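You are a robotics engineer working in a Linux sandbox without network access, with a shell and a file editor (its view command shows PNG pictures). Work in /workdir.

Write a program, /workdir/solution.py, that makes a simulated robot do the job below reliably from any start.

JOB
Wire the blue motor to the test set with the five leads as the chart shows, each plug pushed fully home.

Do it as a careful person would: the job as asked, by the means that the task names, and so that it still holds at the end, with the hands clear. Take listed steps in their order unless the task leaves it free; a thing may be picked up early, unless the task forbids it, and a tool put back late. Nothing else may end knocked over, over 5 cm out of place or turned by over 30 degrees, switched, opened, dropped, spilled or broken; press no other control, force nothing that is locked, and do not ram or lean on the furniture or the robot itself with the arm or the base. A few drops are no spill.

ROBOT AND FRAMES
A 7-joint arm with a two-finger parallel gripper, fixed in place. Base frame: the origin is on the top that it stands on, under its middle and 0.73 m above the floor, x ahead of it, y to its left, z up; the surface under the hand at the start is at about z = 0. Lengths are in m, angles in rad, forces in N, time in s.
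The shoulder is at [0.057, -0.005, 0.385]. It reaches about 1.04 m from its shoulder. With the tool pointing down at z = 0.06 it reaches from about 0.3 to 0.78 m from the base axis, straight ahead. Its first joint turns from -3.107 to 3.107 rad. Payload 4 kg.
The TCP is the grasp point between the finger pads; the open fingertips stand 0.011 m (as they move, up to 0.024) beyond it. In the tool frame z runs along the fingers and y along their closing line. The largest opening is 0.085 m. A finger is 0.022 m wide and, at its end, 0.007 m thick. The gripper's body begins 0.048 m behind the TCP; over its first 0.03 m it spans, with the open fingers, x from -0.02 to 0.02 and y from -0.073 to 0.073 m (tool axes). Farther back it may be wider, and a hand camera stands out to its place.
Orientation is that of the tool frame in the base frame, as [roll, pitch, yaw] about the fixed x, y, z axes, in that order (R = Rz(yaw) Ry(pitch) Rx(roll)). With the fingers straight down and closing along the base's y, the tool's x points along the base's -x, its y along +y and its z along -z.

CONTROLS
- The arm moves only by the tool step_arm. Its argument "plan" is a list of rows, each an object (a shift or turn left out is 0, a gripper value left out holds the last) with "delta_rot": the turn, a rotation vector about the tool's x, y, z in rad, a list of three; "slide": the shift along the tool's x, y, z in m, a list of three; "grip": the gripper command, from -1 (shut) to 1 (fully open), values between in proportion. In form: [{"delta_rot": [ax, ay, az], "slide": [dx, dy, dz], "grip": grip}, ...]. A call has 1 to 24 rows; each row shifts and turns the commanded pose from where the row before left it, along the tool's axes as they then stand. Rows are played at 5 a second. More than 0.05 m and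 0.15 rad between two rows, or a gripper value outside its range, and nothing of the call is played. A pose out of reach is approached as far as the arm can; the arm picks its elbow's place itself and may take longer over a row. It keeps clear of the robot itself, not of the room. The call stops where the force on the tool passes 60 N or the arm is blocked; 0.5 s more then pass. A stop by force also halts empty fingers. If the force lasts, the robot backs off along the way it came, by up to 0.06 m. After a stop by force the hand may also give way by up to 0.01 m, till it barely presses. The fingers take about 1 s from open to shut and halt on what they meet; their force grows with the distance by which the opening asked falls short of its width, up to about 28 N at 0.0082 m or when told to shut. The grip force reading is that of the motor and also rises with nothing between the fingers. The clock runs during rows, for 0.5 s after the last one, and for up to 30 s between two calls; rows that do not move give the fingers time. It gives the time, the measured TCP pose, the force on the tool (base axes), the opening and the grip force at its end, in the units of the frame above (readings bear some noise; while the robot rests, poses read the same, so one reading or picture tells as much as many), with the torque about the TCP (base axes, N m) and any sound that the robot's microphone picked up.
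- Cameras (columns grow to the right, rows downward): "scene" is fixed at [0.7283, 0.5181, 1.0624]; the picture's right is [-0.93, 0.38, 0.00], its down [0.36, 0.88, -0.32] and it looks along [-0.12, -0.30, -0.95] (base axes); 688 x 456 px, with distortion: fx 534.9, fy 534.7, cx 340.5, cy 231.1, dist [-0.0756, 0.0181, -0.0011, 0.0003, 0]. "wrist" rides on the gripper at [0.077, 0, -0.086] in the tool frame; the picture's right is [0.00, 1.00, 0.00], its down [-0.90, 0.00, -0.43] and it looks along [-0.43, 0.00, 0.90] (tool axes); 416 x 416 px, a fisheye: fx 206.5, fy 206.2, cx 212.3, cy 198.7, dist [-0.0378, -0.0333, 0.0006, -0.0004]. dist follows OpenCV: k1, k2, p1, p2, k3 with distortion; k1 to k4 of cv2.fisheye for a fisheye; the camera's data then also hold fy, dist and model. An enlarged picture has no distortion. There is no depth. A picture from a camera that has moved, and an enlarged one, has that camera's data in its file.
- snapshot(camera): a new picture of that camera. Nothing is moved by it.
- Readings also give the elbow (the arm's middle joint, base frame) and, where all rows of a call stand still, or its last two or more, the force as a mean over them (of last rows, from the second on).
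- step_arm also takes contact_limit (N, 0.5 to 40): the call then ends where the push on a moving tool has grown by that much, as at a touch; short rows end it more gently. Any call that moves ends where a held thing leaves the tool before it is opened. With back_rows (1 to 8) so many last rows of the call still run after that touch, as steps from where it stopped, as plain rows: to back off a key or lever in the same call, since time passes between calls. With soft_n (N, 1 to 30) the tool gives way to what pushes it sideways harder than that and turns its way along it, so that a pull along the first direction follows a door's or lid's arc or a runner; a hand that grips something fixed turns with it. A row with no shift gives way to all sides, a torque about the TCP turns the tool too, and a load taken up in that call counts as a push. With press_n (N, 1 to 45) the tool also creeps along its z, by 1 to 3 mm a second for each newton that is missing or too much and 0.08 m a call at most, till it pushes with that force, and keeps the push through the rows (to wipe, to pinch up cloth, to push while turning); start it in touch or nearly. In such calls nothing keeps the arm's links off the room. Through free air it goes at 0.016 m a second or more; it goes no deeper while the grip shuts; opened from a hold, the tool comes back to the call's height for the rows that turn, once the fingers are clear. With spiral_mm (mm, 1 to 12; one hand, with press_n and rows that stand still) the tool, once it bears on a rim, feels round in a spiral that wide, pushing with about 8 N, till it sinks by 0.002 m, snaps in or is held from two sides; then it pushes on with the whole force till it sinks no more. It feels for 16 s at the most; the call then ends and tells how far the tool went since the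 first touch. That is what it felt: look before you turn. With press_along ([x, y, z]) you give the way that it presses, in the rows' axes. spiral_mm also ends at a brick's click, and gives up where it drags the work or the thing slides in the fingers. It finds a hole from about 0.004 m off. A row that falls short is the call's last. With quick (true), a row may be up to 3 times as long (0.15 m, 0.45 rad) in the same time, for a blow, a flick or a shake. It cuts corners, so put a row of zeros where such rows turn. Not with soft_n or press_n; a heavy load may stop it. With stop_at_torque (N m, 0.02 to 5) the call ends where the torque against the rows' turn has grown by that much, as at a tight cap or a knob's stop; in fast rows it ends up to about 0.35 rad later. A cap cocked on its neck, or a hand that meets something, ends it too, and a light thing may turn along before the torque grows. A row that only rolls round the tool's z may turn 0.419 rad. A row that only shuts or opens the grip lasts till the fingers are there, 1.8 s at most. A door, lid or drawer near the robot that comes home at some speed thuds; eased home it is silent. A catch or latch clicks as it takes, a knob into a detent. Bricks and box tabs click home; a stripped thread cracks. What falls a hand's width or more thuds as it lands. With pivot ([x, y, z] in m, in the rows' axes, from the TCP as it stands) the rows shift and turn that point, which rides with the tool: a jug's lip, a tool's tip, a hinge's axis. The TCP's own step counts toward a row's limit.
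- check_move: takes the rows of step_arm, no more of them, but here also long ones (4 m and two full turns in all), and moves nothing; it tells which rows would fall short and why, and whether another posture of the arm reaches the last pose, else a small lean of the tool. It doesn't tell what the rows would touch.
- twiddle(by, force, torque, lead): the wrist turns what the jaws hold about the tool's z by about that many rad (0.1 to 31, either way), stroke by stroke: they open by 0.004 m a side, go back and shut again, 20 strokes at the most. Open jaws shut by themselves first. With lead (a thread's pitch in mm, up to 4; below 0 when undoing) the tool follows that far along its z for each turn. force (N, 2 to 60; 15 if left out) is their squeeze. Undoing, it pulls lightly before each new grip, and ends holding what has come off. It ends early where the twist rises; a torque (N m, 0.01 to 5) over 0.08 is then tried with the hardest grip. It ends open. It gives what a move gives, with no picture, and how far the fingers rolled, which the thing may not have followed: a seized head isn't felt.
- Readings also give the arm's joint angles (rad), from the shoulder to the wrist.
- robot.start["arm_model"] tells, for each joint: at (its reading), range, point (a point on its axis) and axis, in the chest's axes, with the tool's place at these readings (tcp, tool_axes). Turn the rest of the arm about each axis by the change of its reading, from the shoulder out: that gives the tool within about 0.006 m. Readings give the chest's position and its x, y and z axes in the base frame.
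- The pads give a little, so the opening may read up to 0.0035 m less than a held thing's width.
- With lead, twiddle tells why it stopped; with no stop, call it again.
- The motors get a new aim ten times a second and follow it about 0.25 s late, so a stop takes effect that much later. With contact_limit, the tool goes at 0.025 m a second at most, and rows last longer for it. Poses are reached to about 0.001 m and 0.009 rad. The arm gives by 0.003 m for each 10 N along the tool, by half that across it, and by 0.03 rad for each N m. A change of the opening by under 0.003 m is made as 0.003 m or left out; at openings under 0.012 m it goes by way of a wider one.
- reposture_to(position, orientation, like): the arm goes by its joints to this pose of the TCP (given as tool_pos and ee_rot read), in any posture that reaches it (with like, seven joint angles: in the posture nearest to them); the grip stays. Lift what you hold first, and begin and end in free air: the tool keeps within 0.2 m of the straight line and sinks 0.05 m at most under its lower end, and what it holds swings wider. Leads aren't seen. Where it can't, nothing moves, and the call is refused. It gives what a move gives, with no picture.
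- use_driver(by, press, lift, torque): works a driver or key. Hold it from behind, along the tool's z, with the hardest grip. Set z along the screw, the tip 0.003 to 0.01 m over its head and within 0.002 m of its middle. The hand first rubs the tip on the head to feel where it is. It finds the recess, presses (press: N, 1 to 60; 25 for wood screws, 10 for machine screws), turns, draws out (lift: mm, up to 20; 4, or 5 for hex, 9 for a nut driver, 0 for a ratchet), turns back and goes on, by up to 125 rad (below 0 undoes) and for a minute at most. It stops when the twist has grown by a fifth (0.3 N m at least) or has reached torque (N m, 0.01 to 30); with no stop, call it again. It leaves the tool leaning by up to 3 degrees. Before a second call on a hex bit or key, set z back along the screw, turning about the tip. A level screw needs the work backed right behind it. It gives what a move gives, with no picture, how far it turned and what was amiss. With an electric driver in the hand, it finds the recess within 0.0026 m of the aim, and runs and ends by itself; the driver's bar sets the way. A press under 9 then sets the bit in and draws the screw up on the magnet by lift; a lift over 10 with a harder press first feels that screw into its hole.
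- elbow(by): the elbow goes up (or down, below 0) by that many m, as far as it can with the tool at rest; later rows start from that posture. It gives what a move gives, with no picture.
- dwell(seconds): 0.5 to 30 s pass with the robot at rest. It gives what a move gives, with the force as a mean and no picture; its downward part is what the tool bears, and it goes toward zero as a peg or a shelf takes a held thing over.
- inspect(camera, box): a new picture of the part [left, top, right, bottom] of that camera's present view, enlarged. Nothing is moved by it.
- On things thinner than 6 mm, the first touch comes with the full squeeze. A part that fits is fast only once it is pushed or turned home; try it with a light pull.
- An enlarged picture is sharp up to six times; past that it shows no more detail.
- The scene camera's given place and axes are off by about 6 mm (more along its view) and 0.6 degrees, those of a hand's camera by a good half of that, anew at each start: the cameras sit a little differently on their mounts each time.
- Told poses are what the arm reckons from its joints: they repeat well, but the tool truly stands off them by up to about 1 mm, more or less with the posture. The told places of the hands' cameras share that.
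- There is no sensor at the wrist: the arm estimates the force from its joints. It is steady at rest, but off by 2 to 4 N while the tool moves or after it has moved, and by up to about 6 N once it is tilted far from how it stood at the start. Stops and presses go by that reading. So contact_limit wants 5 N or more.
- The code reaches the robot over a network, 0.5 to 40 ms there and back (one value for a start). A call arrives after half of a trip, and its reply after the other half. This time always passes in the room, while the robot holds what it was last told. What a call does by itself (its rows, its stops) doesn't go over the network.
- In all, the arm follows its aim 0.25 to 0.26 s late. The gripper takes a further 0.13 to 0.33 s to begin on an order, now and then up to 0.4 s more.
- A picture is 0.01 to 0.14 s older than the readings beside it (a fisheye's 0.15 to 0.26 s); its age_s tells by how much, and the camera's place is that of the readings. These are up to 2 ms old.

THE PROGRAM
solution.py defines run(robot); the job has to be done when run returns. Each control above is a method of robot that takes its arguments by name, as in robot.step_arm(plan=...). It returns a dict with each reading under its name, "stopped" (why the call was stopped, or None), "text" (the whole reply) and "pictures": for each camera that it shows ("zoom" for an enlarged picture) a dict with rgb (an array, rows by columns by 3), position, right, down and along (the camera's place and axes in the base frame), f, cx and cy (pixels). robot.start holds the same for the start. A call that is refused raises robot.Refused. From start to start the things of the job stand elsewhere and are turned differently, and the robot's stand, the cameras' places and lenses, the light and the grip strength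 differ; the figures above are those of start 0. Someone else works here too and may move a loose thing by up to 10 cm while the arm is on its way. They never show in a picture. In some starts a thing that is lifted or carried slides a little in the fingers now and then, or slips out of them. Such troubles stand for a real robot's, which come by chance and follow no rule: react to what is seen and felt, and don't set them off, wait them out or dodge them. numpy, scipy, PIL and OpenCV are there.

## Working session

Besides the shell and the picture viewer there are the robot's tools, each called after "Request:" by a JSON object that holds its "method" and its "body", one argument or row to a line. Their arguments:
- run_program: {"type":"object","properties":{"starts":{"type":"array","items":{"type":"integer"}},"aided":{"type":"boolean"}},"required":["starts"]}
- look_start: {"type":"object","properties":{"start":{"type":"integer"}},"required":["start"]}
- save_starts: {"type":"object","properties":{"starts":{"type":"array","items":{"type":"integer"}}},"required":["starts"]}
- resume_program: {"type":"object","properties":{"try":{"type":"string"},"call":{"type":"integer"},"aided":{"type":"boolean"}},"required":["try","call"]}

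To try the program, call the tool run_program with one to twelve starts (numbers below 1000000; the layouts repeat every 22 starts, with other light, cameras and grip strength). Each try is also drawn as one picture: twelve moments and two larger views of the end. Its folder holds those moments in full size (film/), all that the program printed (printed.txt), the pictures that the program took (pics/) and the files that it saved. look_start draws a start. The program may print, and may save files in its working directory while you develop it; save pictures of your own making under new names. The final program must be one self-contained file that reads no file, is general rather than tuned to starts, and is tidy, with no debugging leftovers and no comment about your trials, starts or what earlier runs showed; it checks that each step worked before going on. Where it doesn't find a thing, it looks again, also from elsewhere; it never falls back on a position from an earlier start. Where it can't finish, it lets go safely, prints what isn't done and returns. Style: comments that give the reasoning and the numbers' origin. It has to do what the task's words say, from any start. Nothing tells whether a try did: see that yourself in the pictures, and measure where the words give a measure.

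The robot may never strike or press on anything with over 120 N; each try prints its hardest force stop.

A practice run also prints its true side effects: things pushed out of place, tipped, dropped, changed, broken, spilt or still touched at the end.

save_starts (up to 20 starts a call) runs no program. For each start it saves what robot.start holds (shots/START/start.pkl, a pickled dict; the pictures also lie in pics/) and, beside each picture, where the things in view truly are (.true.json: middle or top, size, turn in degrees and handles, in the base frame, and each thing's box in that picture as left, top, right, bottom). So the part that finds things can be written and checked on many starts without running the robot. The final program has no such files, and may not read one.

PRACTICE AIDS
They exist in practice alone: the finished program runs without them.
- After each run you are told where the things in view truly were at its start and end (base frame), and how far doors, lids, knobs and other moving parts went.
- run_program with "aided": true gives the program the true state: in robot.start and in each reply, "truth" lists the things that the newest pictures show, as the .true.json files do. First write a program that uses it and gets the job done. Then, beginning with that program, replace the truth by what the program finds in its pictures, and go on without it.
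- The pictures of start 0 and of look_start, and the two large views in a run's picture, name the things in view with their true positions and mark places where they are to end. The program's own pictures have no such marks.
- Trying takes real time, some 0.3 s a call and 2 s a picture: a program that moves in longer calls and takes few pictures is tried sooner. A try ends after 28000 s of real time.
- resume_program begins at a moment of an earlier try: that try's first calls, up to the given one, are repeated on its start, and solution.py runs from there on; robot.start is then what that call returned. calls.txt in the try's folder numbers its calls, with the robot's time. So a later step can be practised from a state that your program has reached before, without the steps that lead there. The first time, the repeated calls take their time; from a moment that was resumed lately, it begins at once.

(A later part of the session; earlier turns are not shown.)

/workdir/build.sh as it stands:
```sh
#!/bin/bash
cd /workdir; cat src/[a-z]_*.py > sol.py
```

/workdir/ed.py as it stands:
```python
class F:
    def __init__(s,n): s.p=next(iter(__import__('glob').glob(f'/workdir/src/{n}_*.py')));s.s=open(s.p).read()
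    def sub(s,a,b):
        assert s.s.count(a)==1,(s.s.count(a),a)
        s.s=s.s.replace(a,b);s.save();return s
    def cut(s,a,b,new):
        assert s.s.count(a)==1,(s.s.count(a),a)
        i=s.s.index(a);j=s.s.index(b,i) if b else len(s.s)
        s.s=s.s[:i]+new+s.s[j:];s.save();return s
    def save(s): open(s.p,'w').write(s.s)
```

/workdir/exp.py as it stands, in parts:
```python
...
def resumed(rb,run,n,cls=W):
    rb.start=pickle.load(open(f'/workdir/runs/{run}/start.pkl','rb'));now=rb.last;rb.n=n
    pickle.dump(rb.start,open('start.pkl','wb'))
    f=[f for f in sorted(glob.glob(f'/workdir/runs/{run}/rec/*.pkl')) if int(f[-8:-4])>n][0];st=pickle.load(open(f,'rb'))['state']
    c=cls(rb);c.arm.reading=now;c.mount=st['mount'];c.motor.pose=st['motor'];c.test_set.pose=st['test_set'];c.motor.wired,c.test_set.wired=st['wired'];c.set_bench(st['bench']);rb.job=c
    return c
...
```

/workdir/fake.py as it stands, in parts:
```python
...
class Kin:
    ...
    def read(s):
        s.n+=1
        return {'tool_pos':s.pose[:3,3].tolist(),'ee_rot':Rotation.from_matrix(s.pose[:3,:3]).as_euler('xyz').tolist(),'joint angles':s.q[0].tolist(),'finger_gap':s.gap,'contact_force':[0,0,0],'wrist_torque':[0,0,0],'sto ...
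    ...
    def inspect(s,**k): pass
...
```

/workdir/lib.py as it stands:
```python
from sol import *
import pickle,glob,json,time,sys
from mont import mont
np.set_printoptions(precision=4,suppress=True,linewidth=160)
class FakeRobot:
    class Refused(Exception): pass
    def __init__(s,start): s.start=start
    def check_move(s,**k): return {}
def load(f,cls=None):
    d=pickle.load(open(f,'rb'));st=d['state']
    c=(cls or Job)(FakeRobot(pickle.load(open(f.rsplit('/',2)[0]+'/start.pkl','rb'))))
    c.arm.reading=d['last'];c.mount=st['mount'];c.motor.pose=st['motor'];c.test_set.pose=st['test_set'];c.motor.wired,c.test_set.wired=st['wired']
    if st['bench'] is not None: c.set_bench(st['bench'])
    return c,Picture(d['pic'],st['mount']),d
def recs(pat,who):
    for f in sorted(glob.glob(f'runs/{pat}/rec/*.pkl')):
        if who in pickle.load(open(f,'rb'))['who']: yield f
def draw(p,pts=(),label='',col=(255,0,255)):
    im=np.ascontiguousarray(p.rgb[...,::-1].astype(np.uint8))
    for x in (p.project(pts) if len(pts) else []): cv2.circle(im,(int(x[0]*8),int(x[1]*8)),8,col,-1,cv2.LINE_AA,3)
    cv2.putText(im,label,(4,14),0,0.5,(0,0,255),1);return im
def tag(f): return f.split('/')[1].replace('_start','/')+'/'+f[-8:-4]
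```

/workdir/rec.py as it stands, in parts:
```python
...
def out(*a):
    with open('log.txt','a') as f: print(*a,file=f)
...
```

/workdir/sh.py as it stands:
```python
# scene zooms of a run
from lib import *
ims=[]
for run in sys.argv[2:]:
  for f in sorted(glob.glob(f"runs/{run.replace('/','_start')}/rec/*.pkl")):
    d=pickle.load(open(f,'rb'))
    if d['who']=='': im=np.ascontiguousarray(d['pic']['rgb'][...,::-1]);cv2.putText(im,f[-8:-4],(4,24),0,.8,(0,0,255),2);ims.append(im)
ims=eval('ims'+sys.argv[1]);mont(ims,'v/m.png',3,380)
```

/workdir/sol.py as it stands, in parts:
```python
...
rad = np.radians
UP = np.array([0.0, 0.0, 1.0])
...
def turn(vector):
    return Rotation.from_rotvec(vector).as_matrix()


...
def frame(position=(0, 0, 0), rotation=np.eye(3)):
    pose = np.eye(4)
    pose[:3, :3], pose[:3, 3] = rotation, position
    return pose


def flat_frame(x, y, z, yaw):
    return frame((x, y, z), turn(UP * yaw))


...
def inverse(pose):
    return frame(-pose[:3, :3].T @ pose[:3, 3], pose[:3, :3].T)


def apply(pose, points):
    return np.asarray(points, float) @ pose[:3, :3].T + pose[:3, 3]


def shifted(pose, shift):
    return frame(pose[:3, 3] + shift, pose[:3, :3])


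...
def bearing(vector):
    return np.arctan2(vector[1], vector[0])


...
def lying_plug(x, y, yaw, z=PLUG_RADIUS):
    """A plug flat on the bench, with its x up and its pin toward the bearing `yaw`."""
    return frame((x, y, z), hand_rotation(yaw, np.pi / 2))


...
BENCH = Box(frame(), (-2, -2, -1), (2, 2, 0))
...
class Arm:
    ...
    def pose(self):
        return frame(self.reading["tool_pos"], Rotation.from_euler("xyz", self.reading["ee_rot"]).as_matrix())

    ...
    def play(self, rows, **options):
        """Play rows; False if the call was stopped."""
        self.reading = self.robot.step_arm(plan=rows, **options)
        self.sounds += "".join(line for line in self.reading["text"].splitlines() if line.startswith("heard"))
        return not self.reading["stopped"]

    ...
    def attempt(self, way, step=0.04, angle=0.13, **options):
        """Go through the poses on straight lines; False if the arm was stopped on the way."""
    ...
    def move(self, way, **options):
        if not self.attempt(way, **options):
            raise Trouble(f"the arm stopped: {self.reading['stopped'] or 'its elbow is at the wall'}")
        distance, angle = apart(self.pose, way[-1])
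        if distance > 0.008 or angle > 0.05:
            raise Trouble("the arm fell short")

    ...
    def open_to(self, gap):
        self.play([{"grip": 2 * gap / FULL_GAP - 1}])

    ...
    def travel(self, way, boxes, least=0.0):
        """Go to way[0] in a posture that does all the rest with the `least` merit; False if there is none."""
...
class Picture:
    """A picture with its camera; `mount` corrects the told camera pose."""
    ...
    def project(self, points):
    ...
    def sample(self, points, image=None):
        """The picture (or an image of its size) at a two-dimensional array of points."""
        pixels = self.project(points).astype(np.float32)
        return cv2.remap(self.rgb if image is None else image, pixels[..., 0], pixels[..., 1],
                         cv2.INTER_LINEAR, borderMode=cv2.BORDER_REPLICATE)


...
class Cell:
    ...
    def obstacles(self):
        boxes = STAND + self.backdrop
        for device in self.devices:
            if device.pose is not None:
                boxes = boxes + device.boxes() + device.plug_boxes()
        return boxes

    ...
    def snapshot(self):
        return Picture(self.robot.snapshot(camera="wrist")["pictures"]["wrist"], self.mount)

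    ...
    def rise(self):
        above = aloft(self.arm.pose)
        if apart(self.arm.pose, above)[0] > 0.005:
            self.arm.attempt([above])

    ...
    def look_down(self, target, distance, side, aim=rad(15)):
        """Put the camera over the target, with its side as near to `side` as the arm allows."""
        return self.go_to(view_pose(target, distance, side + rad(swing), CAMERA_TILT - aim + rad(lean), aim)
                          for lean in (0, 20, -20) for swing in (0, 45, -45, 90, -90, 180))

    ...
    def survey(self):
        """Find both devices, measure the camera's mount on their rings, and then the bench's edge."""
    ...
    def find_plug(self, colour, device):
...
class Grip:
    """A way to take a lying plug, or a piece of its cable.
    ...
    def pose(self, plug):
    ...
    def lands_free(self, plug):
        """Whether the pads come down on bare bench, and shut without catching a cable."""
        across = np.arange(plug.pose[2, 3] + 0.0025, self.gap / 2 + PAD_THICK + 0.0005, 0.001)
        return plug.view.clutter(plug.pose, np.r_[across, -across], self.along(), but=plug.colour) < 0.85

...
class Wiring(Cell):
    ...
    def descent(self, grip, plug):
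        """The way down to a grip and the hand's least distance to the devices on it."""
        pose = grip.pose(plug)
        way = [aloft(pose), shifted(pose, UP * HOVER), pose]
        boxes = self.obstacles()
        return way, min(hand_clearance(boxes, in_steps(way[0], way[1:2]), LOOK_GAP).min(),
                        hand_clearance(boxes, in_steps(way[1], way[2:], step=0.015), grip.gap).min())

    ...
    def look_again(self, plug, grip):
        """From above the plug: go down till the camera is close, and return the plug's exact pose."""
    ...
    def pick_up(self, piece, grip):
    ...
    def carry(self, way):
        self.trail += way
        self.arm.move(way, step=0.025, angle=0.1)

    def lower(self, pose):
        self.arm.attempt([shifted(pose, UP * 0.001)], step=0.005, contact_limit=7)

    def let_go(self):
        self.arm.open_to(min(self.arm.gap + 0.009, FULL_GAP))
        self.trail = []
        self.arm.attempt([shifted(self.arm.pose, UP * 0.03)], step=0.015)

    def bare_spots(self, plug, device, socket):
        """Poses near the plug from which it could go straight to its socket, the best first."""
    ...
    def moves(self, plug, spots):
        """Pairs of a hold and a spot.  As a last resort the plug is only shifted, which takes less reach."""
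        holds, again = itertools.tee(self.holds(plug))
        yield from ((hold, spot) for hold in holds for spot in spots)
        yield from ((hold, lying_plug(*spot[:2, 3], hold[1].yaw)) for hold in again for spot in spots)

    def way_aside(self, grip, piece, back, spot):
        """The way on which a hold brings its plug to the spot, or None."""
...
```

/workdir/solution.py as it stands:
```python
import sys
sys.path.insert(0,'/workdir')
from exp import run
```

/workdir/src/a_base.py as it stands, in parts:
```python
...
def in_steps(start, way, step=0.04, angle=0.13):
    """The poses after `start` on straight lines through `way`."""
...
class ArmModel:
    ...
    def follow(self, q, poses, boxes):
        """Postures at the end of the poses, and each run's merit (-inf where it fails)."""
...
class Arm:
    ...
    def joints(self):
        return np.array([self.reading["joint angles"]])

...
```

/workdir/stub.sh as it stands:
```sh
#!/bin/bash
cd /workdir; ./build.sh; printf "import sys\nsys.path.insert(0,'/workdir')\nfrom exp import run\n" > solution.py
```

```bash
cd /workdir; python - <<'E'
from ed import F
F('c').sub('''        return self.picture.sample(body[None], self.dark if colour == "black" else self.paint[colour]).mean() > 0.65
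''','''        # One of the three facets in view may glint, which takes the black out of it.
        paint, least = (self.dark, 0.42) if colour == "black" else (self.paint[colour], 0.65)
        return self.picture.sample(body[None], paint).mean() > least
''')
E
cat > trap.py <<'E'
from sol import *
from rec import out
def shot(c,dev,half=.22):
    p=Picture(c.robot.start['pictures']['scene'],np.eye(4))
    px=p.project(apply(dev.pose,[(x,y,z) for x in(-half+.03,half+.03) for y in(-.1,.16) for z in(-dev.height,0)]))
    lo=np.maximum(px.min(0),0);hi=np.minimum(px.max(0),(687,455))
    c.robot.inspect(camera='scene',box=np.r_[lo,hi].astype(int).tolist())
PLANS={13:[(80,0,10),(50,0,14),(50,45,18),(50,70,22),(50,70,25),(50,70,28),(50,70,28),(50,70,28)],
       35:[(80,0,10),(50,0,14),(30,10,16),(30,10,20),(30,45,22),(30,45,25),(30,65,26),(30,65,28)],
       57:[(80,0,10),(50,0,14),(30,10,16),(30,10,20),(30,10,23),(30,45,24),(30,65,26),(30,65,28)],
       79:[(80,0,10),(50,0,14),(50,0,18),(90,45,20),(90,70,24),(90,70,26),(90,70,28),(90,70,28)]}
def go(c,n):
    c.survey();arm=c.arm;S=c.test_set
    T=flat_frame(*S.pose[:2,3],0,bearing(S.pose[:3,0]))
    P=apply(T,(-.12,.07,.0));R0=.243
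    for _ in range(3):
      plug=c.find_plug('black',c.motor)
      g=Grip(.015,.018,0)
      if g.lands_free(plug) and c.descent(g,plug.pose)[1]>.003: break
      spots=list(itertools.islice((s for s in c.bare_spots(plug,c.motor,'U2') if np.linalg.norm(s[:3,3]-P)<.245 and c.descent(g,s)[1]>.01),3));out('DBG spots',[apply(inverse(T),s[:3,3]).round(2).tolist() for s in spots])
      for (grip,piece,back),spot in c.moves(plug,spots):
        down,way=c.descent(grip,piece.pose)[0],c.way_aside(grip,piece,back,spot)
        if way and arm.travel(down+way,c.obstacles()+[BENCH]):
            out('DBG rough',np.round(list(vars(grip).values()),3),back)
            c.pick_up(c.look_again(plug,grip) if piece is plug else piece.pose,grip);c.carry(way[:-1]);c.lower(way[-1]);c.let_go();break
    def d(az,el): return T[:3,:3]@np.array([np.cos(rad(az))*np.cos(rad(el)),np.sin(rad(az))*np.cos(rad(el)),np.sin(rad(el))])
    def at(held,az,el,r,part,z=.011):
        p=lying_plug(0,0,bearing(d(az,0)));p=p@frame(rotation=turn([0,rad(el*part),0]))
        p[:3,3]=P+d(az,el)*r+UP*z+p[:3,2]*.015
        return p@inverse(held)
    plan=PLANS[n];found=None
    for part in (1,.8,.6):
      for grip in [Grip(.015,.018,rad(t),0,f) for t,f in((0,True),(0,False))]:
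        if c.descent(grip,plug.pose)[1]<.002: continue
        down=c.descent(grip,plug.pose)[0];held=inverse(down[-1])@plug.pose
        way=[shifted(down[-1],UP*.02)]+[at(held,a,0,R0-.03,part,z) for a,z in zip(np.linspace(145,plan[0][0],4),(.03,.03,.025,.011))]
        rest=[at(held,a,e,R0+.015*i,part) for i,(a,e,_) in enumerate(plan)]
        if arm.travel(down+way+rest,c.obstacles()+[BENCH],.1): found=grip;break
      if found: break
    out('DBG grip',found and vars(found),part)
    if not found: return
    c.pick_up(c.look_again(plug,grip),grip);out('DBG force',arm.reading['gripper_force'])
    arm.move(way,step=.02,angle=.1);before=None
    for az,el,F in plan:
        if before and before!=(az,el):
            r=np.linalg.norm(apply(arm.pose@held,(0,0,-.015))-P)
            arm.attempt([shifted(arm.pose,-d(*before)*.015+UP*.01)],step=.01)
            arm.attempt([at(held,(az+before[0])/2,(el+before[1])/2,r-.03,part,.03),at(held,az,el,r-.035,part,.03),at(held,az,el,r-.03,part,.016)],step=.01,angle=.08,contact_limit=12)
        before=(az,el)
        ok=arm.play([{}]*24,press_n=F,press_along=(arm.pose[:3,:3].T@d(az,el)).tolist())
        g=apply(arm.pose@held,(0,0,-.015))
        out('DBG pull',az,el,F,ok,(apply(inverse(T),g)*1000).round().astype(int),'r',round(np.linalg.norm(g-P),3),(T[:3,:3].T@arm.force).round().astype(int),round(arm.gap*1000,1),arm.sounds)
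        shot(c,S)
        if arm.gap<.005 or not ok: break
    arm.attempt([shifted(arm.pose,-d(*before)*.04)],step=.005)
    arm.open_to(.03);c.rise();c.look_down(S.pose[:3,3]+c.bench[:3,1]*.1,.35,bearing(c.bench[:3,1]));c.snapshot();shot(c,S)
E
./stub.sh
```

```text
(no output)
```

Request:
{"method": "run_program", "body": {
  "starts": [13,35,57,79],
  "aided": true
}}

```text
start 13: the program crashed; ended at 161 s after 117 calls; force stops 0; side effects: te green lead is still touched; picture: runs/035_start13/film.png
truly, at the start (base frame, m): red test lead middle [0.47, 0.303, 0.003]; red plug middle [0.779, 0.307, 0.006], turned -80.0 degrees; red plug middle [0.16, 0.306, 0.006], turned 84.0 degrees; black test lead middle [0.55, 0.184, 0.002]; black plug middle [0.852, 0.115, 0.006], turned -104.0 degrees; black plug middle [0.248, 0.25, 0.011], turned -62.0 degrees; yellow test lead middle [0.593, 0.362, 0.002]; yellow plug middle [0.902, 0.351, 0.006], turned 61.0 degrees; yellow plug middle [0.283, 0.372, 0.006], turned 49.0 degrees; blue test lead middle [0.428, 0.27, 0.003]; blue plug middle [0.733, 0.26, 0.006], turned 102.0 degrees; blue plug middle [0.127, 0.27, 0.006], turned 94.0 degrees; green test lead middle [0.435, 0.295, 0.002]; green plug middle [0.738, 0.341, 0.006], turned 64.0 degrees; green plug middle [0.137, 0.221, 0.006], turned 69.0 degrees; blue motor middle [0.326, 0.154, 0.069], turned -179.0 degrees
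truly, at the end (base frame, m): red test lead middle [0.47, 0.303, 0.003]; red plug middle [0.779, 0.307, 0.006], turned -80.0 degrees; red plug middle [0.16, 0.306, 0.006], turned 84.0 degrees; black test lead middle [0.55, 0.184, 0.002]; black plug middle [0.852, 0.115, 0.006], turned -104.0 degrees; black plug middle [0.248, 0.25, 0.011], turned -64.0 degrees; yellow test lead middle [0.593, 0.362, 0.002]; yellow plug middle [0.902, 0.351, 0.006], turned 61.0 degrees; yellow plug middle [0.283, 0.372, 0.006], turned 49.0 degrees; blue test lead middle [0.428, 0.27, 0.003]; blue plug middle [0.733, 0.26, 0.006], turned 102.0 degrees; blue plug middle [0.127, 0.27, 0.006], turned 94.0 degrees; green test lead middle [0.435, 0.295, 0.002]; green plug middle [0.738, 0.341, 0.006], turned 77.0 degrees; blue motor middle [0.326, 0.154, 0.069], turned -179.0 degrees; motor test set middle [0.613, 0.139, 0.038], turned 179.0 degrees
Traceback (most recent call last):
  File "/workdir/exp.py", line 36, in run
    import trap;trap.go(c,n)
                ~~~~~~~^^^^^
  File "/workdir/trap.py", line 25, in go
    c.pick_up(c.look_again(plug,grip) if piece is plug else piece.pose,grip);c.carry(way[:-1]);c.lower(way[-1]);c.let_go();break
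    ~~~~~~~~~^^^^^^^^^^^^^^^^^^^^^^^^^^^^^^^^^^^^^^^^^^^^^^^^^^^^^^^^^^^^^^^
  File "/workdir/sol.py", line 1420, in pick_up
    held = self.shut_on(piece, grip)
  File "/workdir/sol.py", line 1407, in shut_on
    raise Trouble("the fingers landed on something")
sol.Trouble: the fingers landed on something

start 35: the program crashed; ended at 160 s after 116 calls; force stops 0; side effects: te green lead is still touched; picture: runs/035_start35/film.png
truly, at the start (base frame, m): red test lead middle [0.47, 0.303, 0.003]; red plug middle [0.779, 0.307, 0.006], turned -80.0 degrees; red plug middle [0.16, 0.306, 0.006], turned 84.0 degrees; black test lead middle [0.55, 0.184, 0.002]; black plug middle [0.852, 0.115, 0.006], turned -104.0 degrees; black plug middle [0.248, 0.25, 0.011], turned -62.0 degrees; yellow test lead middle [0.593, 0.362, 0.002]; yellow plug middle [0.902, 0.351, 0.006], turned 61.0 degrees; yellow plug middle [0.283, 0.372, 0.006], turned 49.0 degrees; blue test lead middle [0.428, 0.27, 0.003]; blue plug middle [0.733, 0.26, 0.006], turned 102.0 degrees; blue plug middle [0.127, 0.27, 0.006], turned 94.0 degrees; green test lead middle [0.435, 0.295, 0.002]; green plug middle [0.738, 0.341, 0.006], turned 64.0 degrees; green plug middle [0.137, 0.221, 0.006], turned 69.0 degrees; wiring chart middle [0.686, -0.104, 0.133], turned -175.0 degrees
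truly, at the end (base frame, m): red test lead middle [0.47, 0.303, 0.003]; red plug middle [0.779, 0.307, 0.006], turned -80.0 degrees; red plug middle [0.16, 0.306, 0.006], turned 84.0 degrees; black test lead middle [0.55, 0.184, 0.002]; black plug middle [0.852, 0.115, 0.006], turned -104.0 degrees; black plug middle [0.248, 0.25, 0.011], turned -63.0 degrees; yellow test lead middle [0.593, 0.362, 0.002]; yellow plug middle [0.902, 0.351, 0.006], turned 61.0 degrees; yellow plug middle [0.283, 0.372, 0.006], turned 49.0 degrees; blue test lead middle [0.428, 0.27, 0.003]; blue plug middle [0.733, 0.26, 0.006], turned 102.0 degrees; green test lead middle [0.435, 0.295, 0.002]; green plug middle [0.738, 0.341, 0.006], turned 80.0 degrees; blue motor middle [0.326, 0.154, 0.069], turned -179.0 degrees; motor test set middle [0.613, 0.139, 0.038], turned 179.0 degrees
Traceback (most recent call last):
  File "/workdir/exp.py", line 36, in run
    import trap;trap.go(c,n)
                ~~~~~~~^^^^^
  File "/workdir/trap.py", line 25, in go
    c.pick_up(c.look_again(plug,grip) if piece is plug else piece.pose,grip);c.carry(way[:-1]);c.lower(way[-1]);c.let_go();break
    ~~~~~~~~~^^^^^^^^^^^^^^^^^^^^^^^^^^^^^^^^^^^^^^^^^^^^^^^^^^^^^^^^^^^^^^^
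  File "/workdir/sol.py", line 1420, in pick_up
    held = self.shut_on(piece, grip)
  File "/workdir/sol.py", line 1407, in shut_on
    raise Trouble("the fingers landed on something")
sol.Trouble: the fingers landed on something

start 57: the program ran to its end; ended at 253 s after 174 calls; force stops 0; side effects: none; picture: runs/035_start57/film.png
truly, at the start (base frame, m): red test lead middle [0.47, 0.303, 0.003]; red plug middle [0.779, 0.307, 0.006], turned -80.0 degrees; red plug middle [0.16, 0.306, 0.006], turned 84.0 degrees; black test lead middle [0.55, 0.184, 0.002]; black plug middle [0.248, 0.25, 0.011], turned -62.0 degrees; yellow test lead middle [0.593, 0.362, 0.002]; yellow plug middle [0.902, 0.351, 0.006], turned 61.0 degrees; yellow plug middle [0.283, 0.372, 0.006], turned 49.0 degrees; blue test lead middle [0.428, 0.27, 0.003]; blue plug middle [0.733, 0.26, 0.006], turned 102.0 degrees; blue plug middle [0.127, 0.27, 0.006], turned 94.0 degrees; green test lead middle [0.435, 0.295, 0.002]; green plug middle [0.738, 0.341, 0.006], turned 64.0 degrees; green plug middle [0.137, 0.221, 0.006], turned 69.0 degrees; blue motor middle [0.326, 0.154, 0.069], turned -179.0 degrees; motor test set middle [0.613, 0.139, 0.038], turned 179.0 degrees
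truly, at the end (base frame, m): red test lead middle [0.47, 0.303, 0.003]; red plug middle [0.779, 0.307, 0.006], turned -81.0 degrees; red plug middle [0.16, 0.306, 0.006], turned 85.0 degrees; black test lead middle [0.642, 0.247, 0.01]; black plug middle [0.852, 0.115, 0.006], turned 79.0 degrees; black plug middle [0.689, 0.321, 0.007], turned -147.0 degrees; yellow test lead middle [0.593, 0.362, 0.002]; yellow plug middle [0.902, 0.351, 0.006], turned 55.0 degrees; yellow plug middle [0.283, 0.372, 0.006], turned 47.0 degrees; blue test lead middle [0.432, 0.275, 0.003]; blue plug middle [0.741, 0.26, 0.006], turned 68.0 degrees; blue plug middle [0.125, 0.27, 0.006], turned 53.0 degrees; green test lead middle [0.435, 0.295, 0.002]; green plug middle [0.738, 0.341, 0.006], turned 29.0 degrees; green plug middle [0.137, 0.221, 0.006], turned 88.0 degrees; motor test set middle [0.612, 0.14, 0.038], turned 179.0 degrees

start 79: the program ran to its end; ended at 215 s after 169 calls; force stops 0; side effects: none; picture: runs/035_start79/film.png
truly, at the start (base frame, m): red test lead middle [0.47, 0.303, 0.003]; red plug middle [0.779, 0.307, 0.006], turned -80.0 degrees; red plug middle [0.16, 0.306, 0.006], turned 84.0 degrees; black test lead middle [0.55, 0.184, 0.002]; black plug middle [0.852, 0.115, 0.006], turned -104.0 degrees; black plug middle [0.248, 0.25, 0.011], turned -62.0 degrees; yellow test lead middle [0.593, 0.362, 0.002]; yellow plug middle [0.902, 0.351, 0.006], turned 61.0 degrees; yellow plug middle [0.283, 0.372, 0.006], turned 49.0 degrees; blue test lead middle [0.428, 0.27, 0.003]; blue plug middle [0.733, 0.26, 0.006], turned 102.0 degrees; blue plug middle [0.127, 0.27, 0.006], turned 94.0 degrees; green test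 lead middle [0.435, 0.295, 0.002]; green plug middle [0.738, 0.341, 0.006], turned 64.0 degrees; green plug middle [0.137, 0.221, 0.006], turned 69.0 degrees; blue motor middle [0.326, 0.154, 0.069], turned -179.0 degrees
truly, at the end (base frame, m): red test lead middle [0.47, 0.303, 0.003]; red plug middle [0.779, 0.307, 0.006], turned -80.0 degrees; red plug middle [0.16, 0.306, 0.006], turned 87.0 degrees; black test lead middle [0.565, 0.205, 0.004]; black plug middle [0.852, 0.115, 0.006], turned -103.0 degrees; black plug middle [0.314, 0.356, 0.006], turned -166.0 degrees; yellow test lead middle [0.592, 0.361, 0.002]; yellow plug middle [0.902, 0.351, 0.006], turned 51.0 degrees; yellow plug middle [0.283, 0.379, 0.006], turned 52.0 degrees; blue test lead middle [0.429, 0.271, 0.003]; blue plug middle [0.735, 0.26, 0.006], turned 84.0 degrees; blue plug middle [0.126, 0.27, 0.006], turned 94.0 degrees; green test lead middle [0.434, 0.295, 0.002]; green plug middle [0.738, 0.341, 0.006], turned 66.0 degrees; green plug middle [0.137, 0.221, 0.006], turned 94.0 degrees; blue motor middle [0.326, 0.154, 0.069], turned -179.0 degrees
```

```bash
cd /workdir; for r in runs/035_start{13,57,79}; do grep DBG $r/log.txt | cut -c1-150 | sed -E 's/ +/ /g'; done; python sh.py '[:]' 035/57
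```

```text
DBG spots [[-0.29, 0.19, 0.01], [-0.25, 0.19, 0.01], [-0.26, 0.23, 0.01]]
DBG rough [0.008 0.018 0.611 0. 1. 0. ] 0.0
DBG ===== END 0 t 160.9 real 117
DBG spots [[-0.31, 0.18, 0.01], [-0.27, 0.17, 0.01], [-0.24, 0.19, 0.01]]
DBG rough [0.015 0.018 0.611 0.209 1. 0. ] 0.0
DBG grip {'back': 0.015, 'gap': 0.018, 'tilt': np.float64(0.0), 'roll': 0, 'flip': True, 'floor': 0.0} 1
DBG force 28.4
DBG pull 80 0 10 True [-75 324 10] r 0.258 [-1 -5 1] 12.7 
DBG pull 50 0 14 True [ 52 276 15] r 0.268 [0 1 0] 12.7 
DBG pull 30 10 16 True [147 223 68] r 0.315 [-5 -2 -1] 12.7 
DBG pull 30 10 20 True [147 225 69] r 0.317 [-4 -1 1] 12.7 
DBG pull 30 10 23 True [148 224 70] r 0.317 [-3 -3 -1] 12.7 
DBG pull 30 45 24 True [100 194 260] r 0.362 [ -6 -7 -13] 12.7 
DBG pull 30 65 26 False [ 8 119 321] r 0.349 [ 2 -3 -14] 12.7 
DBG ===== END 0 t 253.4 real 259
DBG spots [[-0.26, 0.19, 0.01], [-0.31, 0.19, 0.01]]
DBG rough [0.015 0.018 0.611 0.209 1. 0. ] 0.0
DBG spots [[-0.29, 0.2, 0.01], [-0.25, 0.19, 0.01]]
DBG rough [0.015 0.018 0. 0. 0. 0.004] 0.0
DBG spots []
DBG grip None 0.6
DBG ===== END 0 t 214.7 real 193
```

View /workdir/v/m.png

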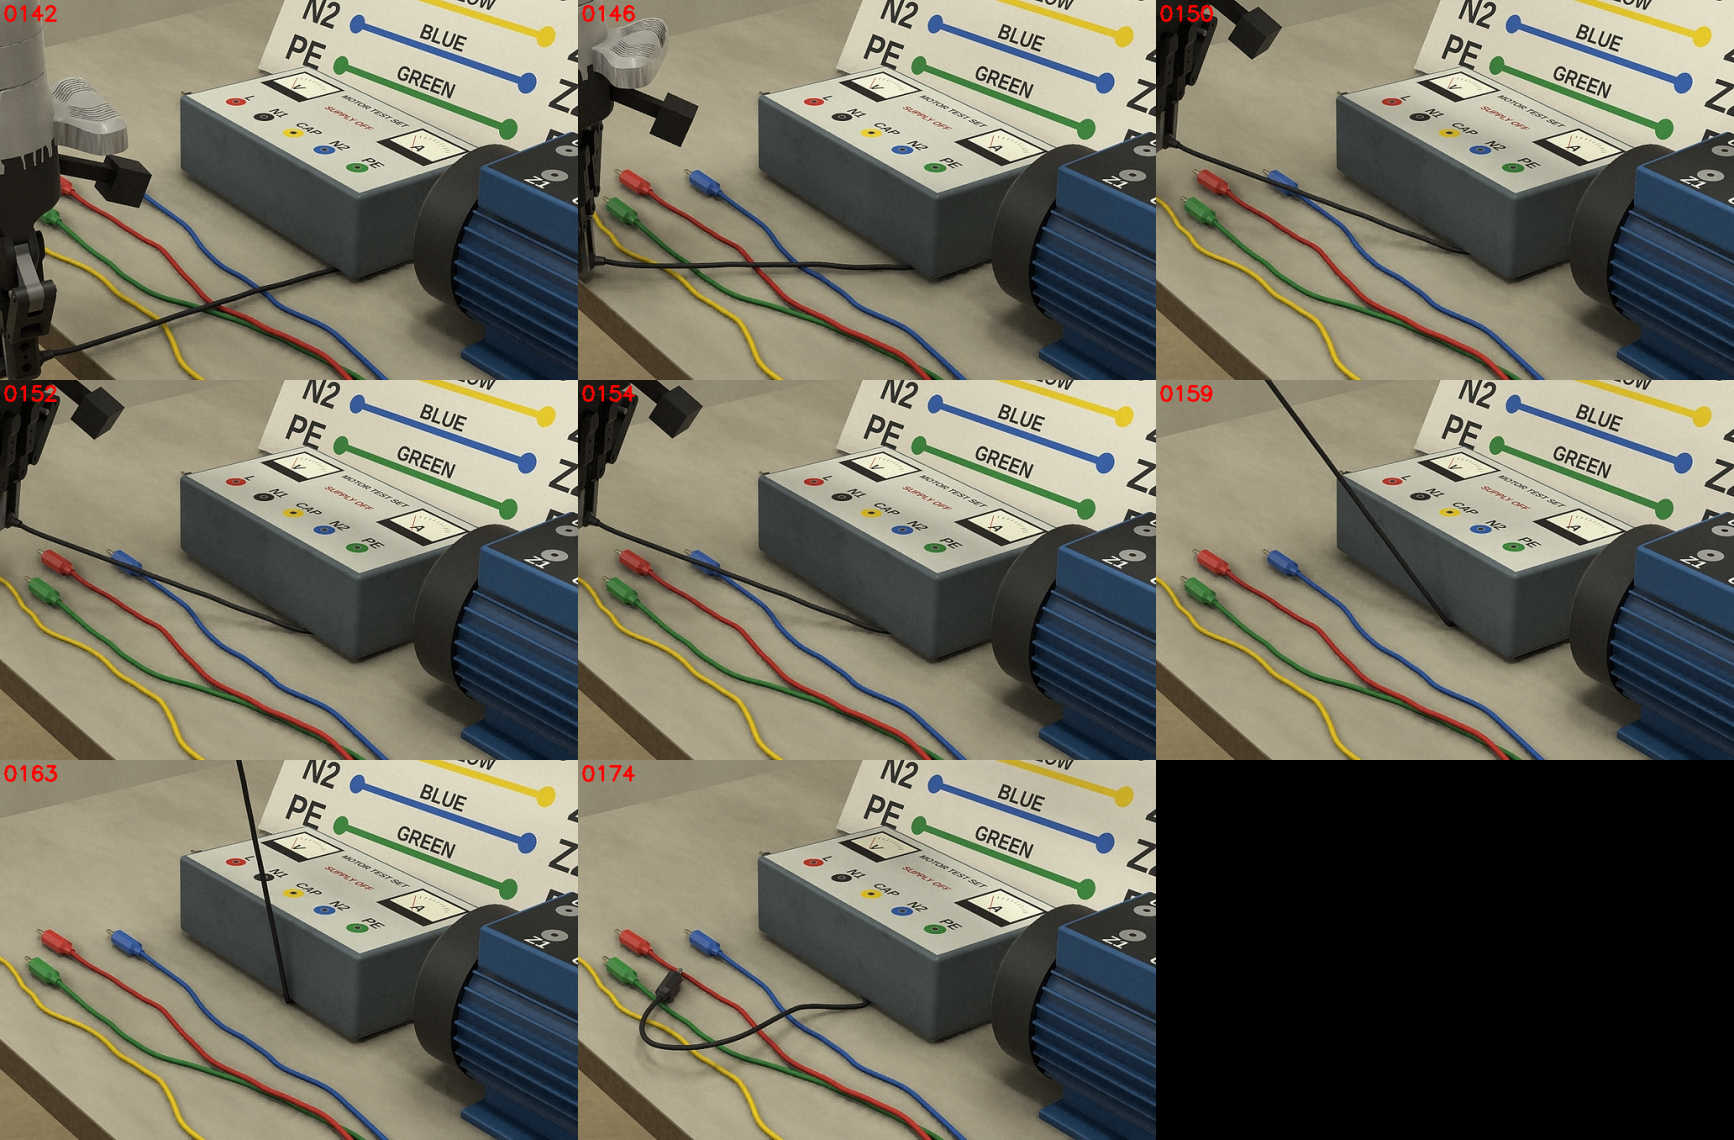

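```bash
cd /workdir; grep -E "^1(4[0-9]|5[0-9]|6[0-4]) (step|elb)" runs/035_start57/log.txt | sed -E 's/attempt.play//' | cut -c1-260; python - <<'E'
import pickle
for n in (146,152,163): print(pickle.load(open(f'runs/035_start57/rec/{n:04d}.pkl','rb'))['last']['text'][-520:],'\n')
E
```

```text
140 step t 186.5 p [0.5323, 0.4181, 0.0282] F [-1.5, 0.9, -0.8] gap 0.0127 q [0.5, 1.3, -0.5, 1.1, -2.5, -1.0, 0.3] move/ 
141 step t 191.8 p [0.5411, 0.4631, 0.0273] F [-1.0, -5.1, 1.1] gap 0.0127 q [0.6, 1.4, -0.6, 0.8, -2.5, -1.1, 0.3] play 
143 step t 192.7 p [0.5383, 0.451, 0.0384] F [-0.4, 0.5, -0.2] gap 0.0127 q [0.6, 1.3, -0.6, 0.9, -2.5, -1.1, 0.3]  
144 step t 198.8 p [0.6412, 0.3828, 0.033] F [-0.5, 1.1, 0.8] gap 0.0127 q [0.4, 1.4, -0.5, 0.6, -2.6, -1.2, 0.1]  
145 step t 201.5 p [0.6669, 0.4131, 0.0329] F [0.4, 0.7, 0.3] gap 0.0127 q [0.6, 1.6, -0.5, 0.1, -2.6, -1.5, 0.2] play ['out of reach, approached as far as the arm can: row 11 (row 11: joint 4 at its e']
147 step t 202.4 p [0.6584, 0.4025, 0.0435] F [0.3, 1.6, -0.4] gap 0.0127 q [0.5, 1.5, -0.5, 0.4, -2.6, -1.3, 0.2]  
148 step t 207.5 p [0.6954, 0.3229, 0.0739] F [0.4, -0.7, 3.4] gap 0.0127 q [0.3, 1.2, -0.5, 0.9, -2.6, -0.9, -0.2]  
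149 step t 212.8 p [0.759, 0.3581, 0.0856] F [-4.7, -2.2, -1.4] gap 0.0127 q [0.5, 1.6, -0.6, 0.0, -2.6, -1.4, 0.0] play 
151 step t 213.5 p [0.7598, 0.3594, 0.0859] F [-4.1, -0.9, 0.8] gap 0.0127 q [0.5, 1.5, -0.6, 0.1, -2.6, -1.4, 0.0] play ['out of reach, approached as far as the arm can: row 1 (row 1: joint 4 at its end']
153 step t 214.3 p [0.7606, 0.3588, 0.087] F [-2.8, -2.6, -0.7] gap 0.0127 q [0.5, 1.5, -0.6, 0.1, -2.6, -1.4, 0.0] play ['out of reach, approached as far as the arm can: row 1 (row 1: joint 4 at its end']
155 step t 215.2 p [0.7506, 0.3532, 0.0964] F [-0.3, 1.4, -1.0] gap 0.0127 q [0.4, 1.4, -0.6, 0.4, -2.6, -1.2, -0.1]  
156 step t 223.3 p [0.6564, 0.301, 0.2341] F [-1.6, -3.5, -3.4] gap 0.0127 q [0.6, 0.7, 0.2, 1.8, -2.4, 0.2, -0.7]  
157 step t 224.0 p [0.659, 0.303, 0.231] F [-0.8, -2.5, -2.2] gap 0.0127 q [0.6, 0.7, 0.2, 1.8, -2.4, 0.2, -0.7]  
158 step t 229.3 p [0.704, 0.325, 0.2726] F [-6.5, -6.6, -13.2] gap 0.0127 q [0.3, 0.7, -0.3, 1.6, -2.3, -0.1, -0.7] play 
160 step t 230.2 p [0.6964, 0.3214, 0.2756] F [-4.4, -7.4, -12.3] gap 0.0127 q [0.3, 0.7, -0.2, 1.6, -2.3, -0.1, -0.8]  
161 step t 236.2 p [0.6011, 0.2708, 0.3259] F [-0.3, -4.7, -13.8] gap 0.0127 q [0.8, 0.6, 0.5, 2.3, -2.8, 0.8, -0.4]  
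162 step t 238.7 p [0.6085, 0.2506, 0.3304] F [2.1, -3.1, -14.2] gap 0.0127 q [0.8, 0.5, 0.5, 2.2, -2.7, 0.5, -0.5] play ['stopped in row 11: the arm was blocked; the commanded pose is now the measured o']
164 step t 241.0 p [0.597, 0.2445, 0.2983] F [2.2, -0.4, 1.3] gap 0.0127 q [0.8, 0.6, 0.6, 2.2, -2.8, 0.7, -0.5]  
[0.4, 0.7, 0.3]
mean force: [-1.11, -0.52, 0.99]
wrist_torque: [-0.14, -0.12, -0.27]
finger_gap: 0.0127
gripper_force: 28.9
joint angles: [0.588, 1.613, -0.541, 0.066, -2.594, -1.47, 0.241]
elbow: [0.4141, 0.2279, 0.3699]
out of reach, approached as far as the arm can: row 11 (row 11: joint 4 at its end (1 is at the shoulder); short by 0.0 m and 0.0 rad)
joints allow a turn about the tool's z of: [3.316, -2.793]
chest position: [0.0002, 0.0001, 0.3846]
chest axes: [[1.0, 0.0, 0.0], [0.0, 1.0, 0.0], [0.0, 0.0, 1.0]] 

.14, 0.169, -2.627]
contact_force: [-4.1, -0.9, 0.8]
wrist_torque: [-0.33, -0.22, -0.14]
finger_gap: 0.0127
gripper_force: 29.0
joint angles: [0.461, 1.548, -0.553, 0.063, -2.588, -1.37, 0.021]
elbow: [0.4399, 0.181, 0.397]
out of reach, approached as far as the arm can: row 1 (row 1: joint 4 at its end (1 is at the shoulder); short by 0.0 m and 0.0 rad)
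joints allow a turn about the tool's z of: [2.967, -2.967]
chest position: [0.0002, 0.0001, 0.3846]
chest axes: [[1.0, 0.0, 0.0], [0.0, 1.0, 0.0], [0.0, 0.0, 1.0]] 

2.625]
contact_force: [2.1, -3.1, -14.2]
mean force: [-1.47, -3.88, -19.68]
wrist_torque: [0.26, 0.49, 0.22]
finger_gap: 0.0127
gripper_force: 28.6
joint angles: [0.819, 0.466, 0.531, 2.162, -2.683, 0.492, -0.508]
elbow: [0.1959, 0.136, 0.759]
joints allow a turn about the tool's z of: [2.967, -5.411]
chest position: [0.0003, 0.0001, 0.3846]
chest axes: [[1.0, 0.0, -0.0003], [0.0, 1.0, -0.0001], [0.0003, 0.0001, 1.0]]
stops so far: 1
stopped in row 11: the arm was blocked; the commanded pose is now the measured one 
```

```bash
cd /workdir; awk '/^class ArmModel/,/^class Arm:/' src/a_base.py | grep -v "^$" | tail -52; cat > res.py <<'E'
from exp import *
import trap
def go(rb):
    c=resumed(rb,'035_start57',155);arm=c.arm;S=c.test_set
    T=flat_frame(*S.pose[:2,3],0,bearing(S.pose[:3,0]));P=apply(T,(-.065,.07,0))
    grip=Grip(.015,.018,0,0,True);p0=lying_plug(0,0,0);held=inverse(grip.pose(p0))@p0
    def d(az,el): return T[:3,:3]@np.array([np.cos(rad(az))*np.cos(rad(el)),np.sin(rad(az))*np.cos(rad(el)),np.sin(rad(el))])
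    def at(pt,az,el):
        p=lying_plug(0,0,bearing(d(az,0)))@frame(rotation=turn([0,rad(el),0]));p[:3,3]=pt+p[:3,2]*.015
        return p@inverse(held)
    L=np.linalg.norm(apply(arm.pose@held,(0,0,-.015))-P);out('DBG L',L)
    best=[]
    for azh in range(0,181,20):
      for pitch in(45,60,75):
        way=[at(P+d(45,35)*(L-.02),(30+azh)/2,pitch/2),at(P+d(50,65)*(L-.01),azh,pitch),at(P+d(50,65)*(L+.2),azh,pitch)]
        m=arm.model.follow(arm.joints,in_steps(arm.pose,way),c.obstacles()+[BENCH])[1][0]
        best.append((round(m,2),azh,pitch,way))
    best.sort(key=lambda b:-(b[0]+b[2]/300-abs(b[1]-50)/1000));out('DBG',[b[:3] for b in best[:6]])
    arm.attempt(best[0][3][:2],step=.015,angle=.08)
    for F in(16,20,24,26,28,28,30,30,32):
        ok=arm.play([{}]*24,press_n=F,press_along=(arm.pose[:3,:3].T@d(50,65)).tolist())
        g=apply(arm.pose@held,(0,0,-.015))
        out('DBG pull',F,ok,(apply(inverse(T),g)*1000).round().astype(int),'r',round(np.linalg.norm(g-P),3),(T[:3,:3].T@arm.force).round().astype(int),round(arm.gap*1000,1),arm.sounds,arm.reading['stopped'],arm.joints.round(1))
        trap.shot(c,S)
        if arm.gap<.005 or g[2]>.56: break
    arm.attempt([shifted(arm.pose,-UP*.06)],step=.005);trap.shot(c,S)
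E
```

```text
            rotation = rotation @ turn(angle[:, None] * axis)
            shift = points[-1] - rotation @ point
        return (rotation @ self.tool[:3, 3] + shift, rotation @ self.tool[:3, :3],
                np.stack(points, 1), np.stack(axes, 1))
    def solve(self, q, pose, rounds):
        """Least joint motion to the pose, as the robot does it; also tells who got there."""
        for _ in range(rounds):
            position, rotation, points, axes = self.forward(q)
            # Angles count as the arc that they make at 0.3 m, the length of the hand.
            error = np.c_[pose[:3, 3] - position, 0.3 * rotvec(pose[:3, :3] @ rotation.transpose(0, 2, 1))]
            jacobian = np.concatenate([np.cross(axes, position[:, None] - points), 0.3 * axes], 2)
            normal = jacobian.transpose(0, 2, 1) @ jacobian + 2e-4 * np.eye(6)
            step = (jacobian @ np.linalg.solve(normal, error[..., None]))[..., 0]
            step *= 0.4 / np.maximum(0.4, np.abs(step).max(1, keepdims=True))
            q = np.clip(q + step, self.low, self.high)
        return q, np.linalg.norm(error, axis=1) < 0.002
    def room(self, q, boxes):
        """Clearance of the links (0.05 m thick), and margin to the joints' ends."""
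        points = self.forward(q)[2]
        # Upper arm, forearm and the first half of the wrist; the rest counts as hand.
        links = np.stack([points[:, a] + part * length * (points[:, b] - points[:, a])
                          for a, b, length in ((2, 3, 1), (3, 5, 1), (5, 6, 0.5)) for part in (0.25, 0.5, 0.75, 1)], 1)
        # Singular postures count as ends, too: a straight elbow, and a straight wrist that would
        # have to bend across its hinge.  From there the arm may go on in either of two ways.
        margin = np.minimum.reduce([np.minimum(q - self.low, self.high - q).min(1), 0.7 * (np.abs(q[:, 3]) - 0.2),
                                    0.35 * np.hypot(np.cos(q[:, 4]), np.sin(q[:, 5]))])
        return clearance(boxes, links).min(1) - 0.05, margin
    def follow(self, q, poses, boxes):
        """Postures at the end of the poses, and each run's merit (-inf where it fails)."""
        q, merit = q.copy(), np.full(len(q), np.inf)
        for pose in poses:
            alive = np.flatnonzero(merit > -np.inf)
            if not len(alive):
                break
            ahead, there = self.solve(q[alive], pose, 4)
            free, margin = self.room(ahead, boxes)
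            # Where a joint has to leap, the real arm may go another way.
            leap = np.abs(ahead - q[alive]).max(1)
            good = there & (free > 0.012) & (margin > 0.06) & (leap < 0.55)
            here = np.minimum.reduce([free / 0.08, margin / 0.35, (0.6 - leap) / 0.3, np.ones(len(alive))])
            merit[alive] = np.minimum(merit[alive], np.where(good, here, -np.inf))
            q[alive] = ahead
        return q, merit
    def postures(self, pose):
        """A spread of postures for the pose: elbow swung either way, wrist flipped or not."""
        toward = bearing(pose[:3, 3] - 0.3 * pose[:3, 2])
        seeds = np.array([(toward + 0.55 * swing, 0.8, swing, 1.5, roll, bend, spin)
                          for swing in (-1.2, -0.6, 0.0, 0.6, 1.2) for roll in (-2.2, 0.0, 2.2)
                          for bend in (-1.0, 1.0) for spin in (-2.0, 0.0, 2.0)])
        q, there = self.solve(seeds, pose, 25)
        return q[there & (q[:, 1] > -0.3)]
class Arm:
```

Request:
{"method": "resume_program", "body": {
  "try": "035_start57",
  "call": 155,
  "aided": true
}}

```text
start 57: the program ran to its end; ended at 271 s after 22 calls; force stops 0; side effects: te black lead b is still touched; picture: runs/036_start57/film.png
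truly, at the start (base frame, m): red test lead middle [0.47, 0.303, 0.003]; red plug middle [0.779, 0.307, 0.006], turned -80.0 degrees; red plug middle [0.16, 0.306, 0.006], turned 84.0 degrees; black test lead middle [0.55, 0.184, 0.002]; black plug middle [0.248, 0.25, 0.011], turned -62.0 degrees; yellow test lead middle [0.593, 0.362, 0.002]; yellow plug middle [0.902, 0.351, 0.006], turned 61.0 degrees; yellow plug middle [0.283, 0.372, 0.006], turned 49.0 degrees; blue test lead middle [0.428, 0.27, 0.003]; blue plug middle [0.733, 0.26, 0.006], turned 102.0 degrees; blue plug middle [0.127, 0.27, 0.006], turned 94.0 degrees; green test lead middle [0.435, 0.295, 0.002]; green plug middle [0.738, 0.341, 0.006], turned 64.0 degrees; green plug middle [0.137, 0.221, 0.006], turned 69.0 degrees; blue motor middle [0.326, 0.154, 0.069], turned -179.0 degrees; motor test set middle [0.613, 0.139, 0.038], turned 179.0 degrees
truly, at the end (base frame, m): red test lead middle [0.47, 0.303, 0.003]; red plug middle [0.779, 0.307, 0.006], turned -85.0 degrees; red plug middle [0.16, 0.306, 0.006], turned 87.0 degrees; black test lead middle [0.687, 0.232, 0.058]; black plug middle [0.851, 0.115, 0.006], turned -77.0 degrees; black plug middle [0.716, 0.349, 0.265], turned -122.0 degrees; yellow test lead middle [0.593, 0.362, 0.002]; yellow plug middle [0.902, 0.351, 0.006], turned 61.0 degrees; yellow plug middle [0.283, 0.372, 0.006], turned 49.0 degrees; blue test lead middle [0.432, 0.275, 0.003]; blue plug middle [0.741, 0.26, 0.006], turned 68.0 degrees; blue plug middle [0.125, 0.27, 0.006], turned 56.0 degrees; green test lead middle [0.434, 0.295, 0.002]; green plug middle [0.738, 0.341, 0.006], turned 66.0 degrees; green plug middle [0.137, 0.221, 0.006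], turned 88.0 degrees; motor test set middle [0.612, 0.14, 0.037], turned 179.0 degrees
```

```bash
cd /workdir; grep DBG runs/036_start57/log.txt | cut -c1-190 | sed -E 's/np.float64//g; s/ +/ /g'; python sh.py '[2:9:3]' 036/57
```

```text
DBG L 0.26385636583657607
DBG [((0.64), 60, 75), ((0.59), 60, 45), ((0.55), 0, 60), ((0.55), 40, 45), ((0.55), 20, 45), ((0.38), 40, 75)]
DBG pull 16 True [ 18 168 275] r 0.303 [-2 -6 -8] 12.7 None [[-0.2 0.9 -0.4 2. -2.1 0.9 -0.1]]
DBG pull 20 True [ 28 176 297] r 0.329 [ -2 -7 -13] 12.7 None [[-0.2 0.8 -0.4 1.9 -2. 0.8 -0.2]]
DBG pull 24 False [ 39 168 293] r 0.326 [ 0 -3 -4] 12.7 stopped in row 16: the arm was blocked; the commanded pose is now the measured one [[-0.1 0.8 -0.4 1.9 -2. 0.6 -0.4]]
DBG pull 26 False [ 53 157 293] r 0.328 [-2 -3 -9] 12.7 stopped in row 24: the arm was blocked; the commanded pose is now the measured one [[-0.1 0.7 -0.4 1.8 -1.8 0.4 -0.6]]
DBG pull 28 True [ 66 170 332] r 0.371 [ -3 -6 -19] 12.7 None [[-0.1 0.7 -0.5 1.7 -1.5 0.4 -1. ]]
DBG pull 28 True [ 71 175 344] r 0.384 [ -4 -9 -26] 12.7 None [[-0.1 0.6 -0.4 1.7 -1.4 0.4 -1.1]]
DBG pull 30 False [ 73 177 335] r 0.378 [-1 -5 -9] 12.7 stopped in row 24: the arm was blocked; the commanded pose is now the measured one [[-0. 0.7 -0.4 1.7 -1.3 0.4 -1.2]]
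DBG pull 30 False [ 80 188 329] r 0.379 [-2 -5 -9] 12.7 stopped in row 24: the arm was blocked; the commanded pose is now the measured one [[ 0.1 0.7 -0.2 1.6 -1.1 0.5 -1.5]]
DBG pull 32 False [ 96 209 314] r 0.379 [ 0 -4 -5] 12.7 stopped in row 24: the arm was blocked; the commanded pose is now the measured one [[ 0.2 0.7 -0.1 1.4 -0.9 0.7 -1.9]]
DBG ===== END 0 t 271.3 real 110
```

View /workdir/v/m.png

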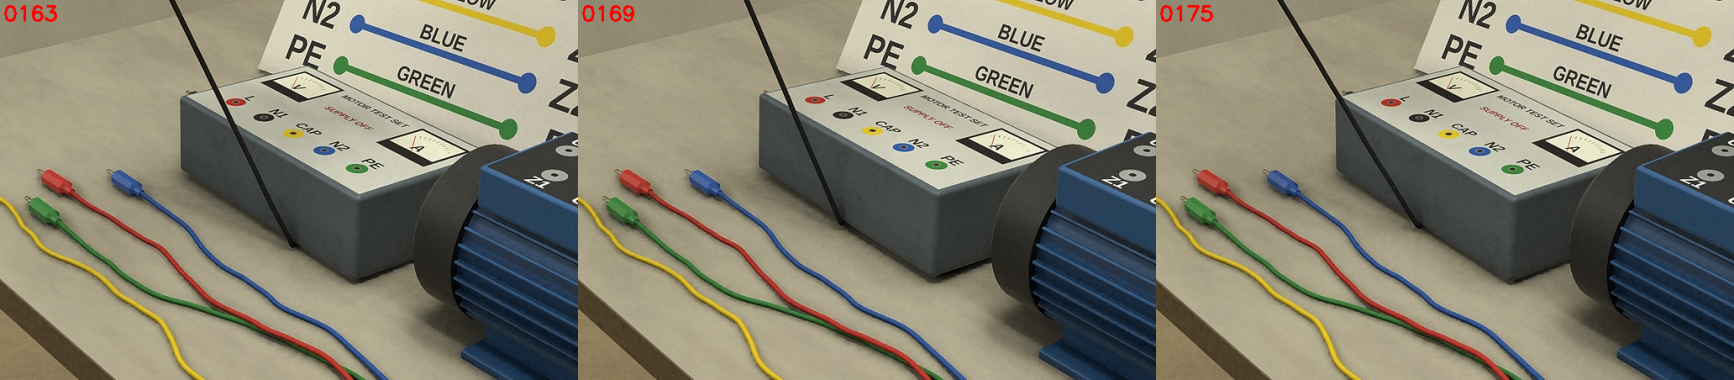

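```bash
cd /workdir; python - <<'E'
s=open('res.py').read()
s=s.replace("for pitch in(45,60,75):","for pitch in(0,10,20):").replace("for azh in range(0,181,20):","for azh in range(10,91,20):").replace("-(b[0]+b[2]/300-abs(b[1]-50)/1000)","-(b[0]-b[2]/100-abs(b[1]-40)/200)")
s=s.replace("(16,20,24,26,28,28,30,30,32)","(12,16,20,24,28,30,30,32,32,32,32)").replace("d(50,65)","d(40,65)")
open('res.py','w').write(s)
E
```

```text
(no output)
```

Request:
{"method": "resume_program", "body": {
  "try": "035_start57",
  "call": 155,
  "aided": true
}}

```text
start 57: the program ran to its end; ended at 241 s after 12 calls; force stops 0; side effects: none; picture: runs/037_start57/film.png
truly, at the start (base frame, m): red test lead middle [0.47, 0.303, 0.003]; red plug middle [0.779, 0.307, 0.006], turned -80.0 degrees; red plug middle [0.16, 0.306, 0.006], turned 84.0 degrees; black test lead middle [0.55, 0.184, 0.002]; black plug middle [0.248, 0.25, 0.011], turned -62.0 degrees; yellow test lead middle [0.593, 0.362, 0.002]; yellow plug middle [0.902, 0.351, 0.006], turned 61.0 degrees; yellow plug middle [0.283, 0.372, 0.006], turned 49.0 degrees; blue test lead middle [0.428, 0.27, 0.003]; blue plug middle [0.733, 0.26, 0.006], turned 102.0 degrees; blue plug middle [0.127, 0.27, 0.006], turned 94.0 degrees; green test lead middle [0.435, 0.295, 0.002]; green plug middle [0.738, 0.341, 0.006], turned 64.0 degrees; green plug middle [0.137, 0.221, 0.006], turned 69.0 degrees; blue motor middle [0.326, 0.154, 0.069], turned -179.0 degrees; motor test set middle [0.613, 0.139, 0.038], turned 179.0 degrees
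truly, at the end (base frame, m): red test lead middle [0.47, 0.303, 0.003]; red plug middle [0.779, 0.307, 0.006], turned -85.0 degrees; red plug middle [0.16, 0.306, 0.006], turned 89.0 degrees; black test lead middle [0.69, 0.258, 0.004]; black plug middle [0.852, 0.119, 0.007], turned -101.0 degrees; black plug middle [0.75, 0.451, -0.077], turned -33.0 degrees; yellow test lead middle [0.592, 0.373, 0.002]; yellow plug middle [0.898, 0.351, 0.006], turned -73.0 degrees; yellow plug middle [0.283, 0.372, 0.006], turned 45.0 degrees; blue test lead middle [0.432, 0.275, 0.003]; blue plug middle [0.741, 0.26, 0.006], turned 63.0 degrees; blue plug middle [0.125, 0.27, 0.006], turned 59.0 degrees; green test lead middle [0.435, 0.295, 0.002]; green plug middle [0.733, 0.373, 0.006], turned -12.0 degrees; green plug middle [0.137, 0.221, 0.006], turned 90.0 degrees; motor test set middle [0.612, 0.14, 0.038], turned 180.0 degrees
```

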